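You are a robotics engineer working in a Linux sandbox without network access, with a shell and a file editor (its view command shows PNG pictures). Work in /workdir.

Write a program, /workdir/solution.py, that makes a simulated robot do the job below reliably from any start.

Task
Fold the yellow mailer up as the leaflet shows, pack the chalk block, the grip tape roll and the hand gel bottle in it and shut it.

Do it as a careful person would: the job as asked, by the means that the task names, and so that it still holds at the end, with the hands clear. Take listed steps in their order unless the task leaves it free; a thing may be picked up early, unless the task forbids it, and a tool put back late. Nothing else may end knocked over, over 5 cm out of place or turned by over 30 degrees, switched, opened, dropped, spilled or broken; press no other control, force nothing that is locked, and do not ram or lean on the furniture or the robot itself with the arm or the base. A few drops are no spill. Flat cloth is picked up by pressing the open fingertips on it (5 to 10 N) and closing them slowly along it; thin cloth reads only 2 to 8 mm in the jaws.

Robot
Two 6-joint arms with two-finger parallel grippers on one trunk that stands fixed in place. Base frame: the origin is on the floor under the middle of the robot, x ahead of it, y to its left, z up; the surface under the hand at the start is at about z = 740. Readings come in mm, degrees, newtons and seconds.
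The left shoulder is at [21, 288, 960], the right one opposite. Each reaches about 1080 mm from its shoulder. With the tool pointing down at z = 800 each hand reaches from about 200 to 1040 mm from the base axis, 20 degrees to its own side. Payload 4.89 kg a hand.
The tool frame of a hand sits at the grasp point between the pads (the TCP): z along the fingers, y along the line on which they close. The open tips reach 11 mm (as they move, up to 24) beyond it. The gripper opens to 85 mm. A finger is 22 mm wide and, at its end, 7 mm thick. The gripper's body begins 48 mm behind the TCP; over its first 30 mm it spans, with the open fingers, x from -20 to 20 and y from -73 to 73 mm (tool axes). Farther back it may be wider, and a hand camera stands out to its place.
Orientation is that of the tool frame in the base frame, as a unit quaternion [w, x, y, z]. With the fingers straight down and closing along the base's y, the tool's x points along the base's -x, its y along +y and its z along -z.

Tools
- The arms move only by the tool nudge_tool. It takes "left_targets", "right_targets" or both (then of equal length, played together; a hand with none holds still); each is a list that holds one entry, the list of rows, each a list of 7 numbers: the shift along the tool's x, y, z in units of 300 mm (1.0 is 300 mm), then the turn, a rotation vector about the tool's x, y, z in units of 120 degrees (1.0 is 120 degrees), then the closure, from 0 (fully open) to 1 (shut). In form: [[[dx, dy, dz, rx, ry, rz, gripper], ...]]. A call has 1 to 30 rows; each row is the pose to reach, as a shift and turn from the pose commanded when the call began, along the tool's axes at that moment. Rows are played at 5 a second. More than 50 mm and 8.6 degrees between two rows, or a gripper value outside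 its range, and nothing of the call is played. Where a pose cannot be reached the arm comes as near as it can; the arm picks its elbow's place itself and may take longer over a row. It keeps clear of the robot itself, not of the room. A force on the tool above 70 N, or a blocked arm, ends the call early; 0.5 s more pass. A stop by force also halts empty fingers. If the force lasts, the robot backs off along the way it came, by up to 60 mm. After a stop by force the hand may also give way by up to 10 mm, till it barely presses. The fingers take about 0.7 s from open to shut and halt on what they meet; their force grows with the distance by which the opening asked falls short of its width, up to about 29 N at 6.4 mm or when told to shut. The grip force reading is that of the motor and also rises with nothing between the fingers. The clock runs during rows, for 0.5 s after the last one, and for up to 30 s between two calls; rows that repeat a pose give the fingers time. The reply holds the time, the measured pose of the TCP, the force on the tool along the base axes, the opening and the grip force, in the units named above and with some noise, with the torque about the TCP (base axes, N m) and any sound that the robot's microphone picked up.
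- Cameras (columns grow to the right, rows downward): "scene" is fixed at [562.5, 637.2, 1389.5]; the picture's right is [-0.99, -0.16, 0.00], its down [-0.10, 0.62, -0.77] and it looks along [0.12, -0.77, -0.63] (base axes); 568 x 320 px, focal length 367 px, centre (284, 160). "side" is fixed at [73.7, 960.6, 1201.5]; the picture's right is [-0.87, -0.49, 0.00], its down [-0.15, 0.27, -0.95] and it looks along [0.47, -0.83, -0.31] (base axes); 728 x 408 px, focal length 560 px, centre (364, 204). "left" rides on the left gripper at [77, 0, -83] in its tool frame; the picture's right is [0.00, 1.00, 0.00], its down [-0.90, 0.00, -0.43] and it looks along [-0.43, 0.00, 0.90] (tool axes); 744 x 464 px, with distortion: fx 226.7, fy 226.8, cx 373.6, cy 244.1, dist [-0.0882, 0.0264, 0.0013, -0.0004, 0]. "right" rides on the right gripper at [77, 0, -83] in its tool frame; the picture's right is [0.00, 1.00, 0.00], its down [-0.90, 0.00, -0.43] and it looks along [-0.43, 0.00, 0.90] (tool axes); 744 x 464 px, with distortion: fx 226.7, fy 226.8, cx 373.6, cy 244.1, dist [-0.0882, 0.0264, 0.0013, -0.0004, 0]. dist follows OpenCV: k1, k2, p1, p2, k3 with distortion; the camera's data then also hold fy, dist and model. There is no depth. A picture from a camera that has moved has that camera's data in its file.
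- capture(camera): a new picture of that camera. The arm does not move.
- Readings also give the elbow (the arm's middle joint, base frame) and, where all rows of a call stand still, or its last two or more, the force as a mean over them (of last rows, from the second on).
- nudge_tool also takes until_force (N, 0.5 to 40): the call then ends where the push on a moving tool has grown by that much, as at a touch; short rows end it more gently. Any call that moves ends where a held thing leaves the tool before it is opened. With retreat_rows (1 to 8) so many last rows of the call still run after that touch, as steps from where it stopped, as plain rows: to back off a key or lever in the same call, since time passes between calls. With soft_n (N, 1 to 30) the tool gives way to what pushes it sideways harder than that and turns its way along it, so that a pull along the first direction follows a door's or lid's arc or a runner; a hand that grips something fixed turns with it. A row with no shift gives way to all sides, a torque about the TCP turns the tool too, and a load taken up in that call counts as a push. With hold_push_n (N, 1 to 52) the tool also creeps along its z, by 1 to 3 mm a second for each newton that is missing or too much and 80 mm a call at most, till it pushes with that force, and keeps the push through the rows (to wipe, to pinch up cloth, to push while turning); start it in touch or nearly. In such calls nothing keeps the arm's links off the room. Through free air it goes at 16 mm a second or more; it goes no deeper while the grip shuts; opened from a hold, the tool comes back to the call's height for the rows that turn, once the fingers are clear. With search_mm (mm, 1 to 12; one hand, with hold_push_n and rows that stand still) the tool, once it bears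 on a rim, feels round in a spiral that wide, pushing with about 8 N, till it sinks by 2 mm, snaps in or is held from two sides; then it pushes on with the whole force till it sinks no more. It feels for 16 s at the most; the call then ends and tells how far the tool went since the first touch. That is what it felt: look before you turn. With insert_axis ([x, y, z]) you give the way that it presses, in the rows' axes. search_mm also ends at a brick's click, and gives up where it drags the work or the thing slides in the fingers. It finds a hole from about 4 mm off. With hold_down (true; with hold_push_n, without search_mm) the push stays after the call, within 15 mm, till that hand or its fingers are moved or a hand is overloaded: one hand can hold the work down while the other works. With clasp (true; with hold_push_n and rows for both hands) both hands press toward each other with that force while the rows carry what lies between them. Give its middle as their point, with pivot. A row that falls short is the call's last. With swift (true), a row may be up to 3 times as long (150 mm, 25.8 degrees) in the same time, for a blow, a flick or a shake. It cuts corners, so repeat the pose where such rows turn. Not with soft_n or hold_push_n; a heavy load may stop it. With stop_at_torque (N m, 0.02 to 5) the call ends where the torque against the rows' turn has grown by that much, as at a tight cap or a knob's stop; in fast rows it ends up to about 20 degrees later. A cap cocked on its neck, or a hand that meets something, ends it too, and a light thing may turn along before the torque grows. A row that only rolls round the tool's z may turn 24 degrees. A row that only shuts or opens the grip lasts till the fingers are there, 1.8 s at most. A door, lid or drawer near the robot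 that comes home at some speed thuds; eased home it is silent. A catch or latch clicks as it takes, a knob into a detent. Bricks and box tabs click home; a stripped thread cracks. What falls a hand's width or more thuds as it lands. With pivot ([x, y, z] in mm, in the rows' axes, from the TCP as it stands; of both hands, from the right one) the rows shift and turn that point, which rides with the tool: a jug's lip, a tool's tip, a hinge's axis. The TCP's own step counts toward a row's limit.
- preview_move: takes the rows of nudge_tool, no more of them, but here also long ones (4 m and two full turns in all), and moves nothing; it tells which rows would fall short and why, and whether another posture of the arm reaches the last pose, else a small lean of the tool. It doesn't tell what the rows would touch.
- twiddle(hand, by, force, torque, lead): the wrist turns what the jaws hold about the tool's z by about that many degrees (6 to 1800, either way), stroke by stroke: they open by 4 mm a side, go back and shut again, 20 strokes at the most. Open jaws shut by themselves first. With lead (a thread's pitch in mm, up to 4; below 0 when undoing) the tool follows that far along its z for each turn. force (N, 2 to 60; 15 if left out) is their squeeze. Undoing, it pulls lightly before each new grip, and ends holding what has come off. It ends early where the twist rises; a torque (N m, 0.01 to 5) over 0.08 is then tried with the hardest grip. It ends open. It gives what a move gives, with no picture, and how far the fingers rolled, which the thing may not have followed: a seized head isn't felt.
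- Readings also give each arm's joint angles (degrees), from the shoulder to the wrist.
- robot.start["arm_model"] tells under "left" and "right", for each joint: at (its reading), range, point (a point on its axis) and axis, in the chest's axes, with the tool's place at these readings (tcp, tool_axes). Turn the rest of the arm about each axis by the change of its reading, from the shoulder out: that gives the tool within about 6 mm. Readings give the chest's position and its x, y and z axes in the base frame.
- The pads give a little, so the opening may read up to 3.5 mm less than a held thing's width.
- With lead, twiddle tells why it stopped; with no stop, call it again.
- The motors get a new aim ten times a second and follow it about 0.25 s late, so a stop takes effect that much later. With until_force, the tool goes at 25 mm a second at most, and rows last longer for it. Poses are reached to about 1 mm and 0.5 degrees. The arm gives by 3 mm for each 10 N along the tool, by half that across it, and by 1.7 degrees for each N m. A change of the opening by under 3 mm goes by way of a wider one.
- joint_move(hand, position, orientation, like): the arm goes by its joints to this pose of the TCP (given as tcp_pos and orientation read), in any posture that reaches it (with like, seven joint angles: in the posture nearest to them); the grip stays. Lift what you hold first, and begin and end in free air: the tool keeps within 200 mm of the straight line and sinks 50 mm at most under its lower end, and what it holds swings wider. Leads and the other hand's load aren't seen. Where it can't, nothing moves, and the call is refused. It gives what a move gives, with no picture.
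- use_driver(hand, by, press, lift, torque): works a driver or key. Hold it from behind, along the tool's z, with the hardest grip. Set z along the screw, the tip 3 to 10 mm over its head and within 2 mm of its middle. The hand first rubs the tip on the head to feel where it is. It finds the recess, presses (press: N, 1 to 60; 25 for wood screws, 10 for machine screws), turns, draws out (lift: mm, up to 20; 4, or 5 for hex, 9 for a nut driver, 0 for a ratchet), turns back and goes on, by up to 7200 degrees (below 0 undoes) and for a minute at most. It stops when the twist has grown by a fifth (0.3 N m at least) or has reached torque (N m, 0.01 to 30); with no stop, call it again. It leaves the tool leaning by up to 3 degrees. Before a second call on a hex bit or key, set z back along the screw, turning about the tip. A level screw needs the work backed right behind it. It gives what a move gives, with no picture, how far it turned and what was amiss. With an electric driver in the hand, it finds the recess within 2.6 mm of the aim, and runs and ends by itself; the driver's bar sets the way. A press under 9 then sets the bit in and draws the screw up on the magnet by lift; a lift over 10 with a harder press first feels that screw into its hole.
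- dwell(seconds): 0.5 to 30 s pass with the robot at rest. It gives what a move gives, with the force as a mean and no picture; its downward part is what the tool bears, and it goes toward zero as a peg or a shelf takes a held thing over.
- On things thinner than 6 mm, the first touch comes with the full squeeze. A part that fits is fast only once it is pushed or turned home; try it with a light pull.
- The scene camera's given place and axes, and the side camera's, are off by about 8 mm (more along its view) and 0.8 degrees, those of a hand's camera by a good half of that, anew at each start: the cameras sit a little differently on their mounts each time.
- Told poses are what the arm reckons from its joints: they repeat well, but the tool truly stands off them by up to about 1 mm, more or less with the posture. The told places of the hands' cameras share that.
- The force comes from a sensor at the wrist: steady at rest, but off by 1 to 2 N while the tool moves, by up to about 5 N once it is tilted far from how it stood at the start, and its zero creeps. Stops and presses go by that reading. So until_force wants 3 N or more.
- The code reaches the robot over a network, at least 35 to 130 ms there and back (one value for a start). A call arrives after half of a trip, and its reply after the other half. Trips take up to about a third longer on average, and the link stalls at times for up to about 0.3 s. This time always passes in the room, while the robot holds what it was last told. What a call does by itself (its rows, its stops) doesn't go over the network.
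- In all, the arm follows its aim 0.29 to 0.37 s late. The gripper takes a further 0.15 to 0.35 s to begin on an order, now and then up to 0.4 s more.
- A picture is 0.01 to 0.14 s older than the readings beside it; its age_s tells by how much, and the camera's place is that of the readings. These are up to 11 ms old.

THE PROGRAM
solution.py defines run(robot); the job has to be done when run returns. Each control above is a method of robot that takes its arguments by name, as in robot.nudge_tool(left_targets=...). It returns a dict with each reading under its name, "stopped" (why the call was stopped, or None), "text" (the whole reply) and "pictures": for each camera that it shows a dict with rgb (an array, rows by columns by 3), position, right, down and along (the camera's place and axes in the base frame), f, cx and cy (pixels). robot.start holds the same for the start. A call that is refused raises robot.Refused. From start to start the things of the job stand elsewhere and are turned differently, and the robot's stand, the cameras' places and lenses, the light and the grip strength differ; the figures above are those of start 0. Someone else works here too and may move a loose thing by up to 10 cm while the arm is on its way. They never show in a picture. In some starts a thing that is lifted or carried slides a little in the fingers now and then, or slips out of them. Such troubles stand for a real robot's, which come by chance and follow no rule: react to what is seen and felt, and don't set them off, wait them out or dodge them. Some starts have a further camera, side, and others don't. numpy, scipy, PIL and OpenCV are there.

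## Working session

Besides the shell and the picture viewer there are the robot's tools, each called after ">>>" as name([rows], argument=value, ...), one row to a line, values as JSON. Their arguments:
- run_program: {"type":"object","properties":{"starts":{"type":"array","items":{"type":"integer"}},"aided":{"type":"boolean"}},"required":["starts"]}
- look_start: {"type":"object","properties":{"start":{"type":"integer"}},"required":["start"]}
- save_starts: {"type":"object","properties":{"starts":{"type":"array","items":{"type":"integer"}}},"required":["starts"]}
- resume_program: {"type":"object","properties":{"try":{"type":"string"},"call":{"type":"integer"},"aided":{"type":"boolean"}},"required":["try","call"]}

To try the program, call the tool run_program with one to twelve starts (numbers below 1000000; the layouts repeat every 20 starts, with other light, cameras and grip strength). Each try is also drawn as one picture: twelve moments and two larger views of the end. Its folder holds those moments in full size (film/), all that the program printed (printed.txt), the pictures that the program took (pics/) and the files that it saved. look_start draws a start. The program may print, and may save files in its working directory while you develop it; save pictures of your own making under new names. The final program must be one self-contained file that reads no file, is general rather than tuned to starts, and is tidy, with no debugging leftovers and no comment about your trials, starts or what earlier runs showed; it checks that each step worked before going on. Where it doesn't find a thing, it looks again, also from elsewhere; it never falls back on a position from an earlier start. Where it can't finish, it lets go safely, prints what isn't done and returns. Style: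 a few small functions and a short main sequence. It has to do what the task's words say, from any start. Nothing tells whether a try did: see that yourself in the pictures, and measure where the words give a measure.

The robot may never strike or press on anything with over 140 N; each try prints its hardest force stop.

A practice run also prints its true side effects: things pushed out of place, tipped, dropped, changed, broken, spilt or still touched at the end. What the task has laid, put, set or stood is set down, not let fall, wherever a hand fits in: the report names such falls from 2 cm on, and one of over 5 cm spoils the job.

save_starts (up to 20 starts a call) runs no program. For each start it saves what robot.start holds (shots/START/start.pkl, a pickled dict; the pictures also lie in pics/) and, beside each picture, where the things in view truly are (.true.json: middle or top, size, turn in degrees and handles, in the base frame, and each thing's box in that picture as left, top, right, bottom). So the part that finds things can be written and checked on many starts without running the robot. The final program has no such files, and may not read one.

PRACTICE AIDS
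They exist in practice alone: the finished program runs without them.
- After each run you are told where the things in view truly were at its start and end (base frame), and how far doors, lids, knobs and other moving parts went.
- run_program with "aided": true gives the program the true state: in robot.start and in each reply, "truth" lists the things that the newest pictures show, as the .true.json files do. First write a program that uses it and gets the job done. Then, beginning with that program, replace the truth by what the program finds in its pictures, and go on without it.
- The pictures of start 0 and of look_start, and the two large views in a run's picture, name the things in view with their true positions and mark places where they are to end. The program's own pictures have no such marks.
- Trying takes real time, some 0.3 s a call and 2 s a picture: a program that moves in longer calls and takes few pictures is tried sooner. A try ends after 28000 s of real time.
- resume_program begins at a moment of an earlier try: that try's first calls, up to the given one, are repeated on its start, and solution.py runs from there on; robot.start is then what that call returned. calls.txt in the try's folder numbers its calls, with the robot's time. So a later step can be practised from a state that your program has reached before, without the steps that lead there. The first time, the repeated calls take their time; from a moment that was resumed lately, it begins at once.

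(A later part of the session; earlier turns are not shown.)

>>> run_program(starts=[22,26,27,33,10,14,5,12], aided=true)

```text
start 22: the program ran to its end; ended at 342 s after 150 calls; force stops 0; side effects: none; picture: runs/040_start22/film.png
truly, at the start (base frame, mm): yellow mailer middle [547.0, 188.0, 741.0], turned -98.0 degrees; chalk block middle [816.0, -147.0, 755.0], turned 84.0 degrees; yellow mailer inside top [551.0, 187.0, 743.0], turned -98.0 degrees; grip tape roll middle [683.0, -44.0, 752.0], turned -45.0 degrees; hand gel bottle middle [630.0, -189.0, 751.0], turned -89.0 degrees; vinyl hand weight middle [506.0, -340.0, 761.0], turned 0.0 degrees; vinyl hand weight middle [594.0, -340.0, 764.0], turned 0.0 degrees; yellow mailer left outer wall middle [566.0, 313.0, 741.0], turned to -0.0 degrees (shut 90.0, open 0.0); yellow mailer left back ear middle [649.0, 295.0, 741.0], turned to 0.0 degrees (shut 90.0, open 0.0); yellow mailer left wall top middle [570.0, 343.0, 741.0], turned to 0.0 degrees (shut 90.0, open 0.0); vinyl hand weight middle [682.0, -340.0, 761.0], turned 0.0 degrees; yellow mailer back wall middle [633.0, 175.0, 741.0], turned to -0.0 degrees (shut 90.0, open 0.0); yellow mailer left front ear middle [481.0, 320.0, 741.0], turned to -0.0 degrees (shut 90.0, open 0.0); yellow mailer left inner wall middle [574.0, 373.0, 741.0], turned to 0.0 degrees (shut 90.0, open 0.0); yellow mailer front wall middle [462.0, 200.0, 741.0], turned to 0.0 degrees (shut 90.0, open 0.0); thumb nut middle [550.0, -454.0, 749.0], turned -90.0 degrees
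truly, at the end (base frame, mm): yellow mailer middle [451.0, 240.0, 741.0], turned -89.0 degrees; chalk block middle [816.0, -147.0, 755.0], turned 84.0 degrees; yellow mailer inside top [455.0, 240.0, 743.0], turned -89.0 degrees; grip tape roll middle [683.0, -44.0, 752.0], turned -45.0 degrees; hand gel bottle middle [630.0, -189.0, 751.0], turned -89.0 degrees; yellow mailer tuck flap middle [565.0, 242.0, 927.0], turned to 0.5 degrees (shut 90.0, open 0.0); yellow mailer lid middle [542.0, 242.0, 849.0], turned to -0.7 degrees (shut 90.0, open 0.0); yellow mailer right lid wing middle [544.0, 135.0, 851.0], turned to 1.1 degrees (shut 90.0, open 0.0); yellow mailer right inner wall middle [453.0, 84.0, 784.0], turned to 58.4 degrees (shut 90.0, open 0.0); yellow mailer left lid wing middle [541.0, 349.0, 851.0], turned to -0.0 degrees (shut 90.0, open 0.0); yellow mailer right front ear middle [412.0, 134.0, 772.0], turned to 66.3 degrees (shut 90.0, open 0.0); yellow mailer front wall middle [387.0, 239.0, 768.0], turned to 79.2 degrees (shut 90.0, open 0.0); yellow mailer right back ear middle [494.0, 142.0, 774.0], turned to 80.1 degrees (shut 90.0, open 0.0); yellow mailer back wall middle [518.0, 241.0, 768.0], turned to 73.9 degrees (shut 90.0, open 0.0); yellow mailer right wall top middle [453.0, 85.0, 755.0], turned to 23.1 degrees (shut 90.0, open 0.0); yellow mailer right outer wall middle [453.0, 115.0, 747.0], turned to 12.2 degrees (shut 90.0, open 0.0)
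truly, parts that move: yellow mailer left outer wall turns from 90 (shut) to 0 (open) degrees: -0 at the start, -0.3 to 0.1 on the way, -0.3 at the end; yellow mailer left back ear turns from 90 (shut) to 0 (open) degrees: 0 at the start, -5.1 to 141.3 on the way, 79 at the end; yellow mailer left wall top turns from 90 (shut) to 0 (open) degrees: 0 at the start, 0 to 0 on the way, -0 at the end; yellow mailer back wall turns from 90 (shut) to 0 (open) degrees: -0 at the start, -0.4 to 137.9 on the way, 73.9 at the end; yellow mailer left front ear turns from 90 (shut) to 0 (open) degrees: -0 at the start, -31.6 to 144.4 on the way, 80.7 at the end; yellow mailer left inner wall turns from 90 (shut) to 0 (open) degrees: 0 at the start, 0 to 0 on the way, -0 at the end; yellow mailer front wall turns from 90 (shut) to 0 (open) degrees: 0 at the start, -0.1 to 147.6 on the way, 79.2 at the end; yellow mailer right back ear turns from 90 (shut) to 0 (open) degrees: 0 at the start, -5.1 to 142.9 on the way, 80.1 at the end

start 26: the program ran to its end; ended at 650 s after 281 calls; force stops 0; side effects: none; picture: runs/040_start26/film.png
truly, at the start (base frame, mm): yellow mailer middle [828.0, 114.0, 741.0], turned 48.0 degrees; chalk block middle [656.0, -95.0, 755.0], turned 155.0 degrees; yellow mailer inside top [825.0, 117.0, 743.0], turned 48.0 degrees; grip tape roll middle [812.0, -188.0, 752.0], turned 163.0 degrees; hand gel bottle middle [639.0, -203.0, 751.0], turned 40.0 degrees; yellow mailer tuck flap middle [642.0, 284.0, 741.0], turned to -0.0 degrees (shut 90.0, open 0.0); yellow mailer lid middle [702.0, 230.0, 741.0], turned to -0.0 degrees (shut 90.0, open 0.0); yellow mailer right lid wing middle [773.0, 310.0, 741.0],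 turned to 0.0 degrees (shut 90.0, open 0.0); vinyl hand weight middle [606.0, -340.0, 761.0], turned 0.0 degrees; yellow mailer back wall middle [764.0, 172.0, 741.0], turned to -0.0 degrees (shut 90.0, open 0.0); yellow mailer right back ear middle [847.0, 261.0, 741.0], turned to 0.0 degrees (shut 90.0, open 0.0); yellow mailer left lid wing middle [628.0, 151.0, 741.0], turned to 0.0 degrees (shut 90.0, open 0.0); vinyl hand weight middle [694.0, -340.0, 764.0], turned 0.0 degrees; yellow mailer left back ear middle [684.0, 82.0, 741.0], turned to 0.0 degrees (shut 90.0, open 0.0); scrap tray middle [766.0, 515.0, 752.0], turned -90.0 degrees; thumb nut middle [650.0, -454.0, 749.0], turned -90.0 degrees
truly, at the end (base frame, mm): yellow mailer middle [621.0, 160.0, 741.0], turned -91.0 degrees; chalk block middle [632.0, 169.0, 758.0], turned 180.0 degrees; yellow mailer inside top [625.0, 160.0, 743.0], turned -91.0 degrees; grip tape roll middle [619.0, 110.0, 755.0], turned -129.0 degrees; hand gel bottle middle [631.0, 216.0, 754.0], turned 1.0 degrees; yellow mailer left wall top middle [622.0, 255.0, 797.0], turned to 86.4 degrees (shut 90.0, open 0.0); yellow mailer right wall top middle [620.0, 65.0, 797.0], turned to 85.2 degrees (shut 90.0, open 0.0); yellow mailer left front ear middle [587.0, 256.0, 770.0], turned to 89.5 degrees (shut 90.0, open 0.0); yellow mailer right front ear middle [585.0, 65.0, 770.0], turned to 89.5 degrees (shut 90.0, open 0.0); yellow mailer left outer wall middle [622.0, 259.0, 769.0], turned to 89.5 degrees (shut 90.0, open 0.0); yellow mailer left lid wing middle [621.0, 248.0, 774.0], turned to 88.9 degrees (shut 90.0, open 0.0); yellow mailer left inner wall middle [622.0, 252.0, 770.0], turned to 92.8 degrees (shut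 90.0, open 0.0); yellow mailer right outer wall middle [620.0, 62.0, 769.0], turned to 89.5 degrees (shut 90.0, open 0.0); yellow mailer right lid wing middle [620.0, 73.0, 774.0], turned to 88.9 degrees (shut 90.0, open 0.0); yellow mailer right inner wall middle [620.0, 69.0, 770.0], turned to 94.0 degrees (shut 90.0, open 0.0); yellow mailer left back ear middle [654.0, 255.0, 767.0], turned to 89.5 degrees (shut 90.0, open 0.0)
truly, parts that move: yellow mailer tuck flap turns from 90 (shut) to 0 (open) degrees: -0 at the start, -0 to 111.2 on the way, 88.5 at the end; yellow mailer lid turns from 90 (shut) to 0 (open) degrees: -0 at the start, -4.6 to 90.9 on the way, 90.9 at the end; yellow mailer right lid wing turns from 90 (shut) to 0 (open) degrees: 0 at the start, -1.1 to 154.4 on the way, 88.9 at the end; yellow mailer back wall turns from 90 (shut) to 0 (open) degrees: -0 at the start, -0.3 to 142.7 on the way, 91.4 at the end; yellow mailer right back ear turns from 90 (shut) to 0 (open) degrees: 0 at the start, -14.2 to 143.9 on the way, 89.5 at the end; yellow mailer left lid wing turns from 90 (shut) to 0 (open) degrees: 0 at the start, -0.1 to 154.2 on the way, 88.9 at the end; yellow mailer left back ear turns from 90 (shut) to 0 (open) degrees: 0 at the start, -14.2 to 143.3 on the way, 89.5 at the end; yellow mailer left outer wall turns from 90 (shut) to 0 (open) degrees: -0 at the start, -0 to 90.4 on the way, 89.5 at the end

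start 27: the program ran to its end; ended at 580 s after 268 calls; force stops 0; side effects: none; picture: runs/040_start27/film.png
truly, at the start (base frame, mm): yellow mailer middle [773.0, 244.0, 741.0], turned -67.0 degrees; chalk block middle [679.0, -102.0, 755.0], turned -19.0 degrees; yellow mailer inside top [776.0, 245.0, 743.0], turned -67.0 degrees; grip tape roll middle [877.0, -147.0, 752.0], turned -88.0 degrees; hand gel bottle middle [858.0, -49.0, 751.0], turned 30.0 degrees; yellow mailer left front ear middle [646.0, 321.0, 741.0], turned to -0.0 degrees (shut 90.0, open 0.0); yellow mailer front wall middle [694.0, 209.0, 741.0], turned to 0.0 degrees (shut 90.0, open 0.0); yellow mailer left outer wall middle [723.0, 359.0, 741.0], turned to -0.0 degrees (shut 90.0, open 0.0); yellow mailer left wall top middle [710.0, 388.0, 741.0], turned to 0.0 degrees (shut 90.0, open 0.0); yellow mailer left inner wall middle [698.0, 415.0, 741.0], turned to 0.0 degrees (shut 90.0, open 0.0); vinyl hand weight middle [606.0, -290.0, 761.0], turned 0.0 degrees; yellow mailer right front ear middle [743.0, 99.0, 741.0], turned to -0.0 degrees (shut 90.0, open 0.0); yellow mailer left back ear middle [803.0, 389.0, 741.0], turned to 0.0 degrees (shut 90.0, open 0.0); vinyl hand weight middle [694.0, -290.0, 764.0], turned 0.0 degrees; yellow mailer back wall middle [852.0, 278.0, 741.0], turned to -0.0 degrees (shut 90.0, open 0.0); yellow mailer right outer wall middle [823.0, 128.0, 741.0], turned to -0.0 degrees (shut 90.0, open 0.0)
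truly, at the end (base frame, mm): yellow mailer middle [623.0, 159.0, 741.0], turned -90.0 degrees; chalk block middle [632.0, 169.0, 758.0], turned -1.0 degrees; yellow mailer inside top [627.0, 159.0, 743.0], turned -90.0 degrees; grip tape roll middle [621.0, 109.0, 755.0], turned -15.0 degrees; hand gel bottle middle [630.0, 217.0, 754.0], turned 2.0 degrees; yellow mailer right wall top middle [623.0, 64.0, 797.0], turned to 78.8 degrees (shut 90.0, open 0.0); yellow mailer left wall top middle [624.0, 254.0, 797.0], turned to 84.8 degrees (shut 90.0, open 0.0); yellow mailer right front ear middle [587.0, 64.0, 770.0], turned to 89.5 degrees (shut 90.0, open 0.0); yellow mailer left front ear middle [589.0, 254.0, 770.0], turned to 89.5 degrees (shut 90.0, open 0.0); yellow mailer right outer wall middle [622.0, 60.0, 769.0], turned to 89.6 degrees (shut 90.0, open 0.0); yellow mailer left outer wall middle [624.0, 257.0, 769.0], turned to 89.5 degrees (shut 90.0, open 0.0); yellow mailer right inner wall middle [623.0, 67.0, 771.0], turned to 100.3 degrees (shut 90.0, open 0.0); yellow mailer right lid wing middle [622.0, 71.0, 774.0], turned to 88.9 degrees (shut 90.0, open 0.0); yellow mailer left lid wing middle [623.0, 246.0, 774.0], turned to 88.9 degrees (shut 90.0, open 0.0); yellow mailer left inner wall middle [624.0, 250.0, 770.0], turned to 94.4 degrees (shut 90.0, open 0.0); yellow mailer right back ear middle [655.0, 63.0, 767.0], turned to 89.5 degrees (shut 90.0, open 0.0)
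truly, parts that move: yellow mailer left front ear turns from 90 (shut) to 0 (open) degrees: -0 at the start, -27.9 to 145.8 on the way, 89.5 at the end; yellow mailer front wall turns from 90 (shut) to 0 (open) degrees: 0 at the start, 0 to 146.7 on the way, 84.8 at the end; yellow mailer left outer wall turns from 90 (shut) to 0 (open) degrees: -0 at the start, -0 to 90.3 on the way, 89.5 at the end; yellow mailer left wall top turns from 90 (shut) to 0 (open) degrees: 0 at the start, 0 to 92.4 on the way, 84.8 at the end; yellow mailer left inner wall turns from 90 (shut) to 0 (open) degrees: 0 at the start, 0 to 109.6 on the way, 94.4 at the end; yellow mailer right front ear turns from 90 (shut) to 0 (open) degrees: -0 at the start, -27.9 to 146.1 on the way, 89.5 at the end; yellow mailer left back ear turns from 90 (shut) to 0 (open) degrees: 0 at the start, -11.7 to 143.2 on the way, 89.5 at the end; yellow mailer back wall turns from 90 (shut) to 0 (open) degrees: -0 at the start, -0.4 to 141.5 on the way, 91.4 at the end

start 33: the program ran to its end; ended at 262 s after 126 calls; force stops 1, the hardest at 79 N; side effects: none; picture: runs/040_start33/film.png
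truly, at the start (base frame, mm): yellow mailer middle [727.0, 62.0, 741.0], turned -74.0 degrees; chalk block middle [694.0, -302.0, 755.0], turned -5.0 degrees; yellow mailer inside top [731.0, 63.0, 743.0], turned -74.0 degrees; grip tape roll middle [923.0, -282.0, 752.0], turned -81.0 degrees; hand gel bottle middle [824.0, -198.0, 751.0], turned 158.0 degrees; yellow mailer left front ear middle [612.0, 155.0, 741.0], turned to -0.0 degrees (shut 90.0, open 0.0); yellow mailer left outer wall middle [693.0, 183.0, 741.0], turned to -0.0 degrees (shut 90.0, open 0.0); yellow mailer left wall top middle [684.0, 213.0, 741.0], turned to 0.0 degrees (shut 90.0, open 0.0); yellow mailer left inner wall middle [676.0, 242.0, 741.0], turned to 0.0 degrees (shut 90.0, open 0.0); yellow mailer front wall middle [645.0, 38.0, 741.0], turned to 0.0 degrees (shut 90.0, open 0.0); yellow mailer left back ear middle [776.0, 201.0, 741.0], turned to 0.0 degrees (shut 90.0, open 0.0); vinyl hand weight middle [606.0, -440.0, 761.0], turned 0.0 degrees; yellow mailer back wall middle [811.0, 86.0, 741.0], turned to -0.0 degrees (shut 90.0, open 0.0); vinyl hand weight middle [694.0, -440.0, 764.0], turned 0.0 degrees; yellow mailer left lid wing middle [864.0, 212.0, 741.0], turned to 0.0 degrees (shut 90.0, open 0.0); yellow mailer right front ear middle [679.0, -78.0, 741.0], turned to -0.0 degrees (shut 90.0, open 0.0)
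truly, at the end (base frame, mm): yellow mailer middle [550.0, 60.0, 774.0], turned -74.0 degrees; chalk block middle [694.0, -302.0, 755.0], turned -5.0 degrees; yellow mailer inside top [554.0, 61.0, 773.0], turned -74.0 degrees; grip tape roll middle [923.0, -282.0, 752.0], turned -81.0 degrees; hand gel bottle middle [824.0, -198.0, 751.0], turned 158.0 degrees; yellow mailer front wall middle [516.0, 50.0, 829.0], turned to 88.8 degrees (shut 90.0, open 0.0); yellow mailer left front ear middle [510.0, 151.0, 814.0], turned to 82.1 degrees (shut 90.0, open 0.0); yellow mailer right front ear middle [563.0, -38.0, 814.0], turned to 84.7 degrees (shut 90.0, open 0.0); yellow mailer right inner wall middle [602.0, -120.0, 774.0], turned to -0.0 degrees (shut 90.0, open 0.0); yellow mailer right wall top middle [593.0, -91.0, 774.0], turned to 0.5 degrees (shut 90.0, open 0.0); yellow mailer right outer wall middle [585.0, -61.0, 774.0], turned to 0.5 degrees (shut 90.0, open 0.0); yellow mailer left outer wall middle [516.0, 181.0, 774.0], turned to 0.1 degrees (shut 90.0, open 0.0); yellow mailer left wall top middle [507.0, 211.0, 774.0], turned to -0.0 degrees (shut 90.0, open 0.0); yellow mailer back wall middle [625.0, 81.0, 742.0], turned to 32.5 degrees (shut 90.0, open 0.0); yellow mailer left inner wall middle [499.0, 240.0, 774.0], turned to 0.0 degrees (shut 90.0, open 0.0); yellow mailer right back ear middle [650.0, -15.0, 768.0], turned to 78.9 degrees (shut 90.0, open 0.0)
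truly, parts that move: yellow mailer left front ear turns from 90 (shut) to 0 (open) degrees: -0 at the start, -34.4 to 146 on the way, 82.1 at the end; yellow mailer left outer wall turns from 90 (shut) to 0 (open) degrees: -0 at the start, -0 to 0.5 on the way, 0.1 at the end; yellow mailer left wall top turns from 90 (shut) to 0 (open) degrees: 0 at the start, 0 to 0 on the way, -0 at the end; yellow mailer left inner wall turns from 90 (shut) to 0 (open) degrees: 0 at the start, 0 to 0 on the way, 0 at the end; yellow mailer front wall turns from 90 (shut) to 0 (open) degrees: 0 at the start, -0.1 to 148.3 on the way, 88.8 at the end; yellow mailer left back ear turns from 90 (shut) to 0 (open) degrees: 0 at the start, -8.9 to 0 on the way, -1.5 at the end; yellow mailer back wall turns from 90 (shut) to 0 (open) degrees: -0 at the start, -0.5 to 140.2 on the way, 32.5 at the end; yellow mailer left lid wing turns from 90 (shut) to 0 (open) degrees: 0 at the start, 0 to 0 on the way, 0 at the end

start 10: the program ran to its end; ended at 209 s after 97 calls; force stops 1, the hardest at 70 N; side effects: none; picture: runs/040_start10/film.png
truly, at the start (base frame, mm): yellow mailer middle [560.0, 189.0, 741.0], turned -112.0 degrees; chalk block middle [684.0, -58.0, 755.0], turned -162.0 degrees; yellow mailer inside top [564.0, 187.0, 743.0], turned -112.0 degrees; grip tape roll middle [811.0, -66.0, 752.0], turned -85.0 degrees; hand gel bottle middle [560.0, -152.0, 751.0], turned -52.0 degrees; vinyl hand weight middle [544.0, -290.0, 764.0], turned 0.0 degrees; yellow mailer left outer wall middle [607.0, 306.0, 741.0], turned to -0.0 degrees (shut 90.0, open 0.0); yellow mailer left wall top middle [618.0, 335.0, 741.0], turned to 0.0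 degrees (shut 90.0, open 0.0); yellow mailer left inner wall middle [630.0, 363.0, 741.0], turned to 0.0 degrees (shut 90.0, open 0.0); vinyl hand weight middle [632.0, -290.0, 761.0], turned 0.0 degrees; vinyl hand weight middle [456.0, -290.0, 761.0], turned 0.0 degrees; yellow mailer left front ear middle [526.0, 333.0, 741.0], turned to -0.0 degrees (shut 90.0, open 0.0); yellow mailer left back ear middle [684.0, 270.0, 741.0], turned to 0.0 degrees (shut 90.0, open 0.0); yellow mailer right inner wall middle [491.0, 15.0, 741.0], turned to 0.0 degrees (shut 90.0, open 0.0); yellow mailer right wall top middle [502.0, 43.0, 741.0], turned to 0.0 degrees (shut 90.0, open 0.0); yellow mailer right back ear middle [595.0, 45.0, 741.0], turned to 0.0 degrees (shut 90.0, open 0.0)
truly, at the end (base frame, mm): yellow mailer middle [403.0, 146.0, 741.0], turned -85.0 degrees; chalk block middle [684.0, -58.0, 755.0], turned -162.0 degrees; yellow mailer inside top [407.0, 146.0, 743.0], turned -85.0 degrees; grip tape roll middle [811.0, -66.0, 752.0], turned -85.0 degrees; hand gel bottle middle [560.0, -152.0, 751.0], turned -52.0 degrees; yellow mailer tuck flap middle [546.0, 158.0, 916.0], turned to 0.9 degrees (shut 90.0, open 0.0); yellow mailer lid middle [511.0, 155.0, 843.0], turned to -1.5 degrees (shut 90.0, open 0.0); yellow mailer right lid wing middle [521.0, 48.0, 844.0], turned to -0.6 degrees (shut 90.0, open 0.0); yellow mailer left lid wing middle [502.0, 262.0, 844.0], turned to -0.0 degrees (shut 90.0, open 0.0); yellow mailer left front ear middle [319.0, 259.0, 765.0], turned to -19.4 degrees (shut 90.0, open 0.0); yellow mailer right front ear middle [371.0, 45.0, 774.0], turned to 82.3 degrees (shut 90.0, open 0.0); yellow mailer right back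 ear middle [458.0, 51.0, 776.0], turned to 80.4 degrees (shut 90.0, open 0.0); yellow mailer front wall middle [338.0, 140.0, 768.0], turned to 74.9 degrees (shut 90.0, open 0.0); yellow mailer back wall middle [474.0, 152.0, 767.0], turned to 65.2 degrees (shut 90.0, open 0.0); yellow mailer left wall top middle [390.0, 302.0, 742.0], turned to -0.0 degrees (shut 90.0, open 0.0); yellow mailer left outer wall middle [393.0, 272.0, 742.0], turned to 0.1 degrees (shut 90.0, open 0.0)
truly, parts that move: yellow mailer left outer wall turns from 90 (shut) to 0 (open) degrees: -0 at the start, -0 to 0.1 on the way, 0.1 at the end; yellow mailer left wall top turns from 90 (shut) to 0 (open) degrees: 0 at the start, 0 to 0 on the way, -0 at the end; yellow mailer left inner wall turns from 90 (shut) to 0 (open) degrees: 0 at the start, 0 to 0 on the way, -0 at the end; yellow mailer left front ear turns from 90 (shut) to 0 (open) degrees: -0 at the start, -37.8 to -0 on the way, -19.4 at the end; yellow mailer left back ear turns from 90 (shut) to 0 (open) degrees: 0 at the start, -8.5 to 0 on the way, -0.6 at the end; yellow mailer right inner wall turns from 90 (shut) to 0 (open) degrees: 0 at the start, 0 to 0 on the way, -0 at the end; yellow mailer right wall top turns from 90 (shut) to 0 (open) degrees: 0 at the start, 0 to 1.6 on the way, 0.6 at the end; yellow mailer right back ear turns from 90 (shut) to 0 (open) degrees: 0 at the start, -8.5 to 142.7 on the way, 80.4 at the end

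start 14: the program ran to its end; ended at 617 s after 273 calls; force stops 0; side effects: none; picture: runs/040_start14/film.png
truly, at the start (base frame, mm): yellow mailer middle [550.0, 14.0, 741.0], turned -75.0 degrees; chalk block middle [453.0, -217.0, 755.0], turned 118.0 degrees; yellow mailer inside top [554.0, 15.0, 743.0], turned -75.0 degrees; grip tape roll middle [781.0, -125.0, 752.0], turned -128.0 degrees; hand gel bottle middle [554.0, -299.0, 751.0], turned 38.0 degrees; vinyl hand weight middle [544.0, -440.0, 764.0], turned 0.0 degrees; vinyl hand weight middle [632.0, -440.0, 761.0], turned 0.0 degrees; vinyl hand weight middle [456.0, -440.0, 761.0], turned 0.0 degrees; vinyl hand weight middle [720.0, -440.0, 764.0], turned 0.0 degrees; yellow mailer left outer wall middle [518.0, 136.0, 741.0], turned to -0.0 degrees (shut 90.0, open 0.0); yellow mailer left back ear middle [601.0, 153.0, 741.0], turned to 0.0 degrees (shut 90.0, open 0.0); yellow mailer left wall top middle [510.0, 166.0, 741.0], turned to 0.0 degrees (shut 90.0, open 0.0); thumb nut middle [588.0, -554.0, 749.0], turned -90.0 degrees; yellow mailer back wall middle [634.0, 37.0, 741.0], turned to -0.0 degrees (shut 90.0, open 0.0); yellow mailer left inner wall middle [502.0, 195.0, 741.0], turned to 0.0 degrees (shut 90.0, open 0.0); thumb nut middle [500.0, -554.0, 749.0], turned -90.0 degrees
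truly, at the end (base frame, mm): yellow mailer middle [565.0, 61.0, 741.0], turned -91.0 degrees; chalk block middle [573.0, 71.0, 758.0], turned 179.0 degrees; yellow mailer inside top [569.0, 61.0, 743.0], turned -91.0 degrees; grip tape roll middle [562.0, 11.0, 755.0], turned -61.0 degrees; hand gel bottle middle [570.0, 120.0, 754.0], turned 1.0 degrees; yellow mailer right wall top middle [563.0, -34.0, 797.0], turned to 86.9 degrees (shut 90.0, open 0.0); yellow mailer left wall top middle [566.0, 156.0, 797.0], turned to 88.2 degrees (shut 90.0, open 0.0); yellow mailer right front ear middle [528.0, -33.0, 770.0], turned to 89.5 degrees (shut 90.0, open 0.0); yellow mailer left front ear middle [530.0, 157.0, 770.0], turned to 89.5 degrees (shut 90.0, open 0.0); yellow mailer right outer wall middle [563.0, -37.0, 769.0], turned to 89.5 degrees (shut 90.0, open 0.0); yellow mailer left outer wall middle [566.0, 160.0, 769.0], turned to 89.5 degrees (shut 90.0, open 0.0); yellow mailer right lid wing middle [563.0, -26.0, 774.0], turned to 88.9 degrees (shut 90.0, open 0.0); yellow mailer right inner wall middle [563.0, -30.0, 770.0], turned to 92.4 degrees (shut 90.0, open 0.0); yellow mailer left lid wing middle [565.0, 149.0, 774.0], turned to 88.9 degrees (shut 90.0, open 0.0); yellow mailer left inner wall middle [566.0, 153.0, 770.0], turned to 91.0 degrees (shut 90.0, open 0.0); yellow mailer right back ear middle [596.0, -34.0, 767.0], turned to 89.5 degrees (shut 90.0, open 0.0)
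truly, parts that move: yellow mailer left outer wall turns from 90 (shut) to 0 (open) degrees: -0 at the start, -0 to 90.4 on the way, 89.5 at the end; yellow mailer left back ear turns from 90 (shut) to 0 (open) degrees: 0 at the start, -14.2 to 141.6 on the way, 89.5 at the end; yellow mailer left wall top turns from 90 (shut) to 0 (open) degrees: 0 at the start, 0 to 97.3 on the way, 88.2 at the end; yellow mailer back wall turns from 90 (shut) to 0 (open) degrees: -0 at the start, -0.5 to 142.7 on the way, 91.4 at the end; yellow mailer left inner wall turns from 90 (shut) to 0 (open) degrees: 0 at the start, 0 to 108.4 on the way, 91 at the end; yellow mailer right outer wall turns from 90 (shut) to 0 (open) degrees: -0 at the start, -0.2 to 90.4 on the way, 89.5 at the end; yellow mailer right wall top turns from 90 (shut) to 0 (open) degrees: 0 at the start, 0 to 97.4 on the way, 86.9 at the end; yellow mailer right inner wall turns from 90 (shut) to 0 (open) degrees: 0 at the start, 0 to 108.6 on the way, 92.4 at the end

start 5: the program ran to its end; ended at 366 s after 159 calls; force stops 0; side effects: none; picture: runs/040_start5/film.png
truly, at the start (base frame, mm): yellow mailer middle [736.0, 240.0, 741.0], turned -84.0 degrees; chalk block middle [644.0, -88.0, 755.0], turned -65.0 degrees; yellow mailer inside top [740.0, 240.0, 743.0], turned -84.0 degrees; grip tape roll middle [768.0, -119.0, 752.0], turned -16.0 degrees; hand gel bottle middle [888.0, 3.0, 751.0], turned -40.0 degrees; vinyl hand weight middle [694.0, -290.0, 764.0], turned 0.0 degrees; vinyl hand weight middle [606.0, -290.0, 761.0], turned 0.0 degrees; vinyl hand weight middle [782.0, -290.0, 761.0], turned 0.0 degrees; thumb nut middle [650.0, -404.0, 749.0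], turned -90.0 degrees; thumb nut middle [738.0, -404.0, 749.0], turned -90.0 degrees; vinyl hand weight middle [870.0, -290.0, 764.0], turned 0.0 degrees; yellow mailer left front ear middle [639.0, 352.0, 741.0], turned to -0.0 degrees (shut 90.0, open 0.0); yellow mailer left outer wall middle [724.0, 365.0, 741.0], turned to -0.0 degrees (shut 90.0, open 0.0); yellow mailer left wall top middle [721.0, 396.0, 741.0], turned to 0.0 degrees (shut 90.0, open 0.0); yellow mailer front wall middle [650.0, 232.0, 741.0], turned to 0.0 degrees (shut 90.0, open 0.0); yellow mailer left inner wall middle [718.0, 426.0, 741.0], turned to 0.0 degrees (shut 90.0, open 0.0)
truly, at the end (base frame, mm): yellow mailer middle [533.0, 278.0, 741.0], turned -91.0 degrees; chalk block middle [644.0, -88.0, 755.0], turned -65.0 degrees; yellow mailer inside top [537.0, 278.0, 743.0], turned -91.0 degrees; grip tape roll middle [768.0, -119.0, 752.0], turned -16.0 degrees; hand gel bottle middle [888.0, 3.0, 751.0], turned -40.0 degrees; yellow mailer tuck flap middle [650.0, 275.0, 926.0], turned to 0.4 degrees (shut 90.0, open 0.0); yellow mailer lid middle [626.0, 276.0, 849.0], turned to -0.8 degrees (shut 90.0, open 0.0); yellow mailer right lid wing middle [624.0, 169.0, 850.0], turned to 1.1 degrees (shut 90.0, open 0.0); yellow mailer left lid wing middle [628.0, 383.0, 850.0], turned to 0.1 degrees (shut 90.0, open 0.0); yellow mailer right inner wall middle [530.0, 126.0, 788.0], turned to 55.0 degrees (shut 90.0, open 0.0); yellow mailer right back ear middle [573.0, 177.0, 774.0], turned to 79.2 degrees (shut 90.0, open 0.0); yellow mailer back wall middle [600.0, 276.0, 768.0], turned to 73.1 degrees (shut 90.0, open 0.0); yellow mailer front wall middle [473.0, 279.0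, 769.0], turned to 86.9 degrees (shut 90.0, open 0.0); yellow mailer right front ear middle [495.0, 175.0, 769.0], turned to 69.7 degrees (shut 90.0, open 0.0); yellow mailer right wall top middle [530.0, 124.0, 759.0], turned to 27.4 degrees (shut 90.0, open 0.0); yellow mailer left back ear middle [577.0, 377.0, 774.0], turned to 79.0 degrees (shut 90.0, open 0.0)
truly, parts that move: yellow mailer left front ear turns from 90 (shut) to 0 (open) degrees: -0 at the start, -28 to 145.2 on the way, 81.4 at the end; yellow mailer left outer wall turns from 90 (shut) to 0 (open) degrees: -0 at the start, -0 to 0.1 on the way, -0 at the end; yellow mailer left wall top turns from 90 (shut) to 0 (open) degrees: 0 at the start, 0 to 0 on the way, -0 at the end; yellow mailer front wall turns from 90 (shut) to 0 (open) degrees: 0 at the start, 0 to 146.9 on the way, 86.9 at the end; yellow mailer left inner wall turns from 90 (shut) to 0 (open) degrees: 0 at the start, 0 to 0 on the way, -0 at the end; yellow mailer left back ear turns from 90 (shut) to 0 (open) degrees: 0 at the start, -6.8 to 141.3 on the way, 79 at the end; yellow mailer right outer wall turns from 90 (shut) to 0 (open) degrees: -0 at the start, -0.2 to 90.1 on the way, 16 at the end; yellow mailer right wall top turns from 90 (shut) to 0 (open) degrees: 0 at the start, 0 to 77.7 on the way, 27.4 at the end

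start 12: the program ran to its end; ended at 610 s after 262 calls; force stops 0; side effects: none; picture: runs/040_start12/film.png
truly, at the start (base frame, mm): yellow mailer middle [762.0, 132.0, 741.0], turned -75.0 degrees; chalk block middle [907.0, -31.0, 755.0], turned 33.0 degrees; yellow mailer inside top [766.0, 133.0, 743.0], turned -75.0 degrees; grip tape roll middle [799.0, -197.0, 752.0], turned 82.0 degrees; hand gel bottle middle [950.0, -199.0, 751.0], turned -48.0 degrees; yellow mailer left front ear middle [649.0, 227.0, 741.0], turned to -0.0 degrees (shut 90.0, open 0.0); yellow mailer front wall middle [679.0, 110.0, 741.0], turned to 0.0 degrees (shut 90.0, open 0.0); yellow mailer left outer wall middle [731.0, 254.0, 741.0], turned to -0.0 degrees (shut 90.0, open 0.0); yellow mailer left wall top middle [723.0, 283.0, 741.0], turned to 0.0 degrees (shut 90.0, open 0.0); vinyl hand weight middle [656.0, -340.0, 761.0], turned 0.0 degrees; yellow mailer left inner wall middle [715.0, 313.0, 741.0], turned to 0.0 degrees (shut 90.0, open 0.0); yellow mailer right front ear middle [710.0, -7.0, 741.0], turned to -0.0 degrees (shut 90.0, open 0.0); vinyl hand weight middle [744.0, -340.0, 764.0], turned 0.0 degrees; yellow mailer left back ear middle [814.0, 270.0, 741.0], turned to 0.0 degrees (shut 90.0, open 0.0); yellow mailer back wall middle [846.0, 153.0, 741.0], turned to -0.0 degrees (shut 90.0, open 0.0); yellow mailer right outer wall middle [794.0, 10.0, 741.0], turned to -0.0 degrees (shut 90.0, open 0.0)
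truly, at the end (base frame, mm): yellow mailer middle [672.0, 58.0, 741.0], turned -90.0 degrees; chalk block middle [679.0, 66.0, 758.0], turned 0.0 degrees; yellow mailer inside top [676.0, 58.0, 743.0], turned -90.0 degrees; grip tape roll middle [671.0, 6.0, 755.0], turned 156.0 degrees; hand gel bottle middle [678.0, 115.0, 754.0], turned 2.0 degrees; yellow mailer right wall top middle [671.0, -37.0, 797.0], turned to 76.5 degrees (shut 90.0, open 0.0); yellow mailer left wall top middle [673.0, 153.0, 797.0], turned to 84.0 degrees (shut 90.0, open 0.0); yellow mailer right front ear middle [635.0, -37.0, 770.0], turned to 89.5 degrees (shut 90.0, open 0.0); yellow mailer left front ear middle [637.0, 153.0, 770.0], turned to 89.5 degrees (shut 90.0, open 0.0); yellow mailer right outer wall middle [671.0, -41.0, 769.0], turned to 89.7 degrees (shut 90.0, open 0.0); yellow mailer left outer wall middle [673.0, 156.0, 769.0], turned to 89.5 degrees (shut 90.0, open 0.0); yellow mailer right inner wall middle [671.0, -34.0, 771.0], turned to 102.6 degrees (shut 90.0, open 0.0); yellow mailer right lid wing middle [671.0, -29.0, 774.0], turned to 89.3 degrees (shut 90.0, open 0.0); yellow mailer left inner wall middle [673.0, 149.0, 770.0], turned to 95.2 degrees (shut 90.0, open 0.0); yellow mailer left lid wing middle [673.0, 145.0, 774.0], turned to 90.0 degrees (shut 90.0, open 0.0); yellow mailer right back ear middle [704.0, -38.0, 767.0], turned to 89.5 degrees (shut 90.0, open 0.0)
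truly, parts that move: yellow mailer left front ear turns from 90 (shut) to 0 (open) degrees: -0 at the start, -27.9 to 145.5 on the way, 89.5 at the end; yellow mailer front wall turns from 90 (shut) to 0 (open) degrees: 0 at the start, 0 to 146.7 on the way, 83.9 at the end; yellow mailer left outer wall turns from 90 (shut) to 0 (open) degrees: -0 at the start, -0 to 90.4 on the way, 89.5 at the end; yellow mailer left wall top turns from 90 (shut) to 0 (open) degrees: 0 at the start, 0 to 91 on the way, 84 at the end; yellow mailer left inner wall turns from 90 (shut) to 0 (open) degrees: 0 at the start, 0 to 106.8 on the way, 95.2 at the end; yellow mailer right front ear turns from 90 (shut) to 0 (open) degrees: -0 at the start, -27.9 to 144 on the way, 89.5 at the end; yellow mailer left back ear turns from 90 (shut) to 0 (open) degrees: 0 at the start, -9.2 to 143.2 on the way, 89.5 at the end; yellow mailer back wall turns from 90 (shut) to 0 (open) degrees: -0 at the start, -0.3 to 140.4 on the way, 90.8 at the end
```

```bash
cd /workdir; ls runs | tail -12
```

```text
039_start33
039_start35
039_start36
039_start39
040_start10
040_start12
040_start14
040_start22
040_start26
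040_start27
040_start33
040_start5
```

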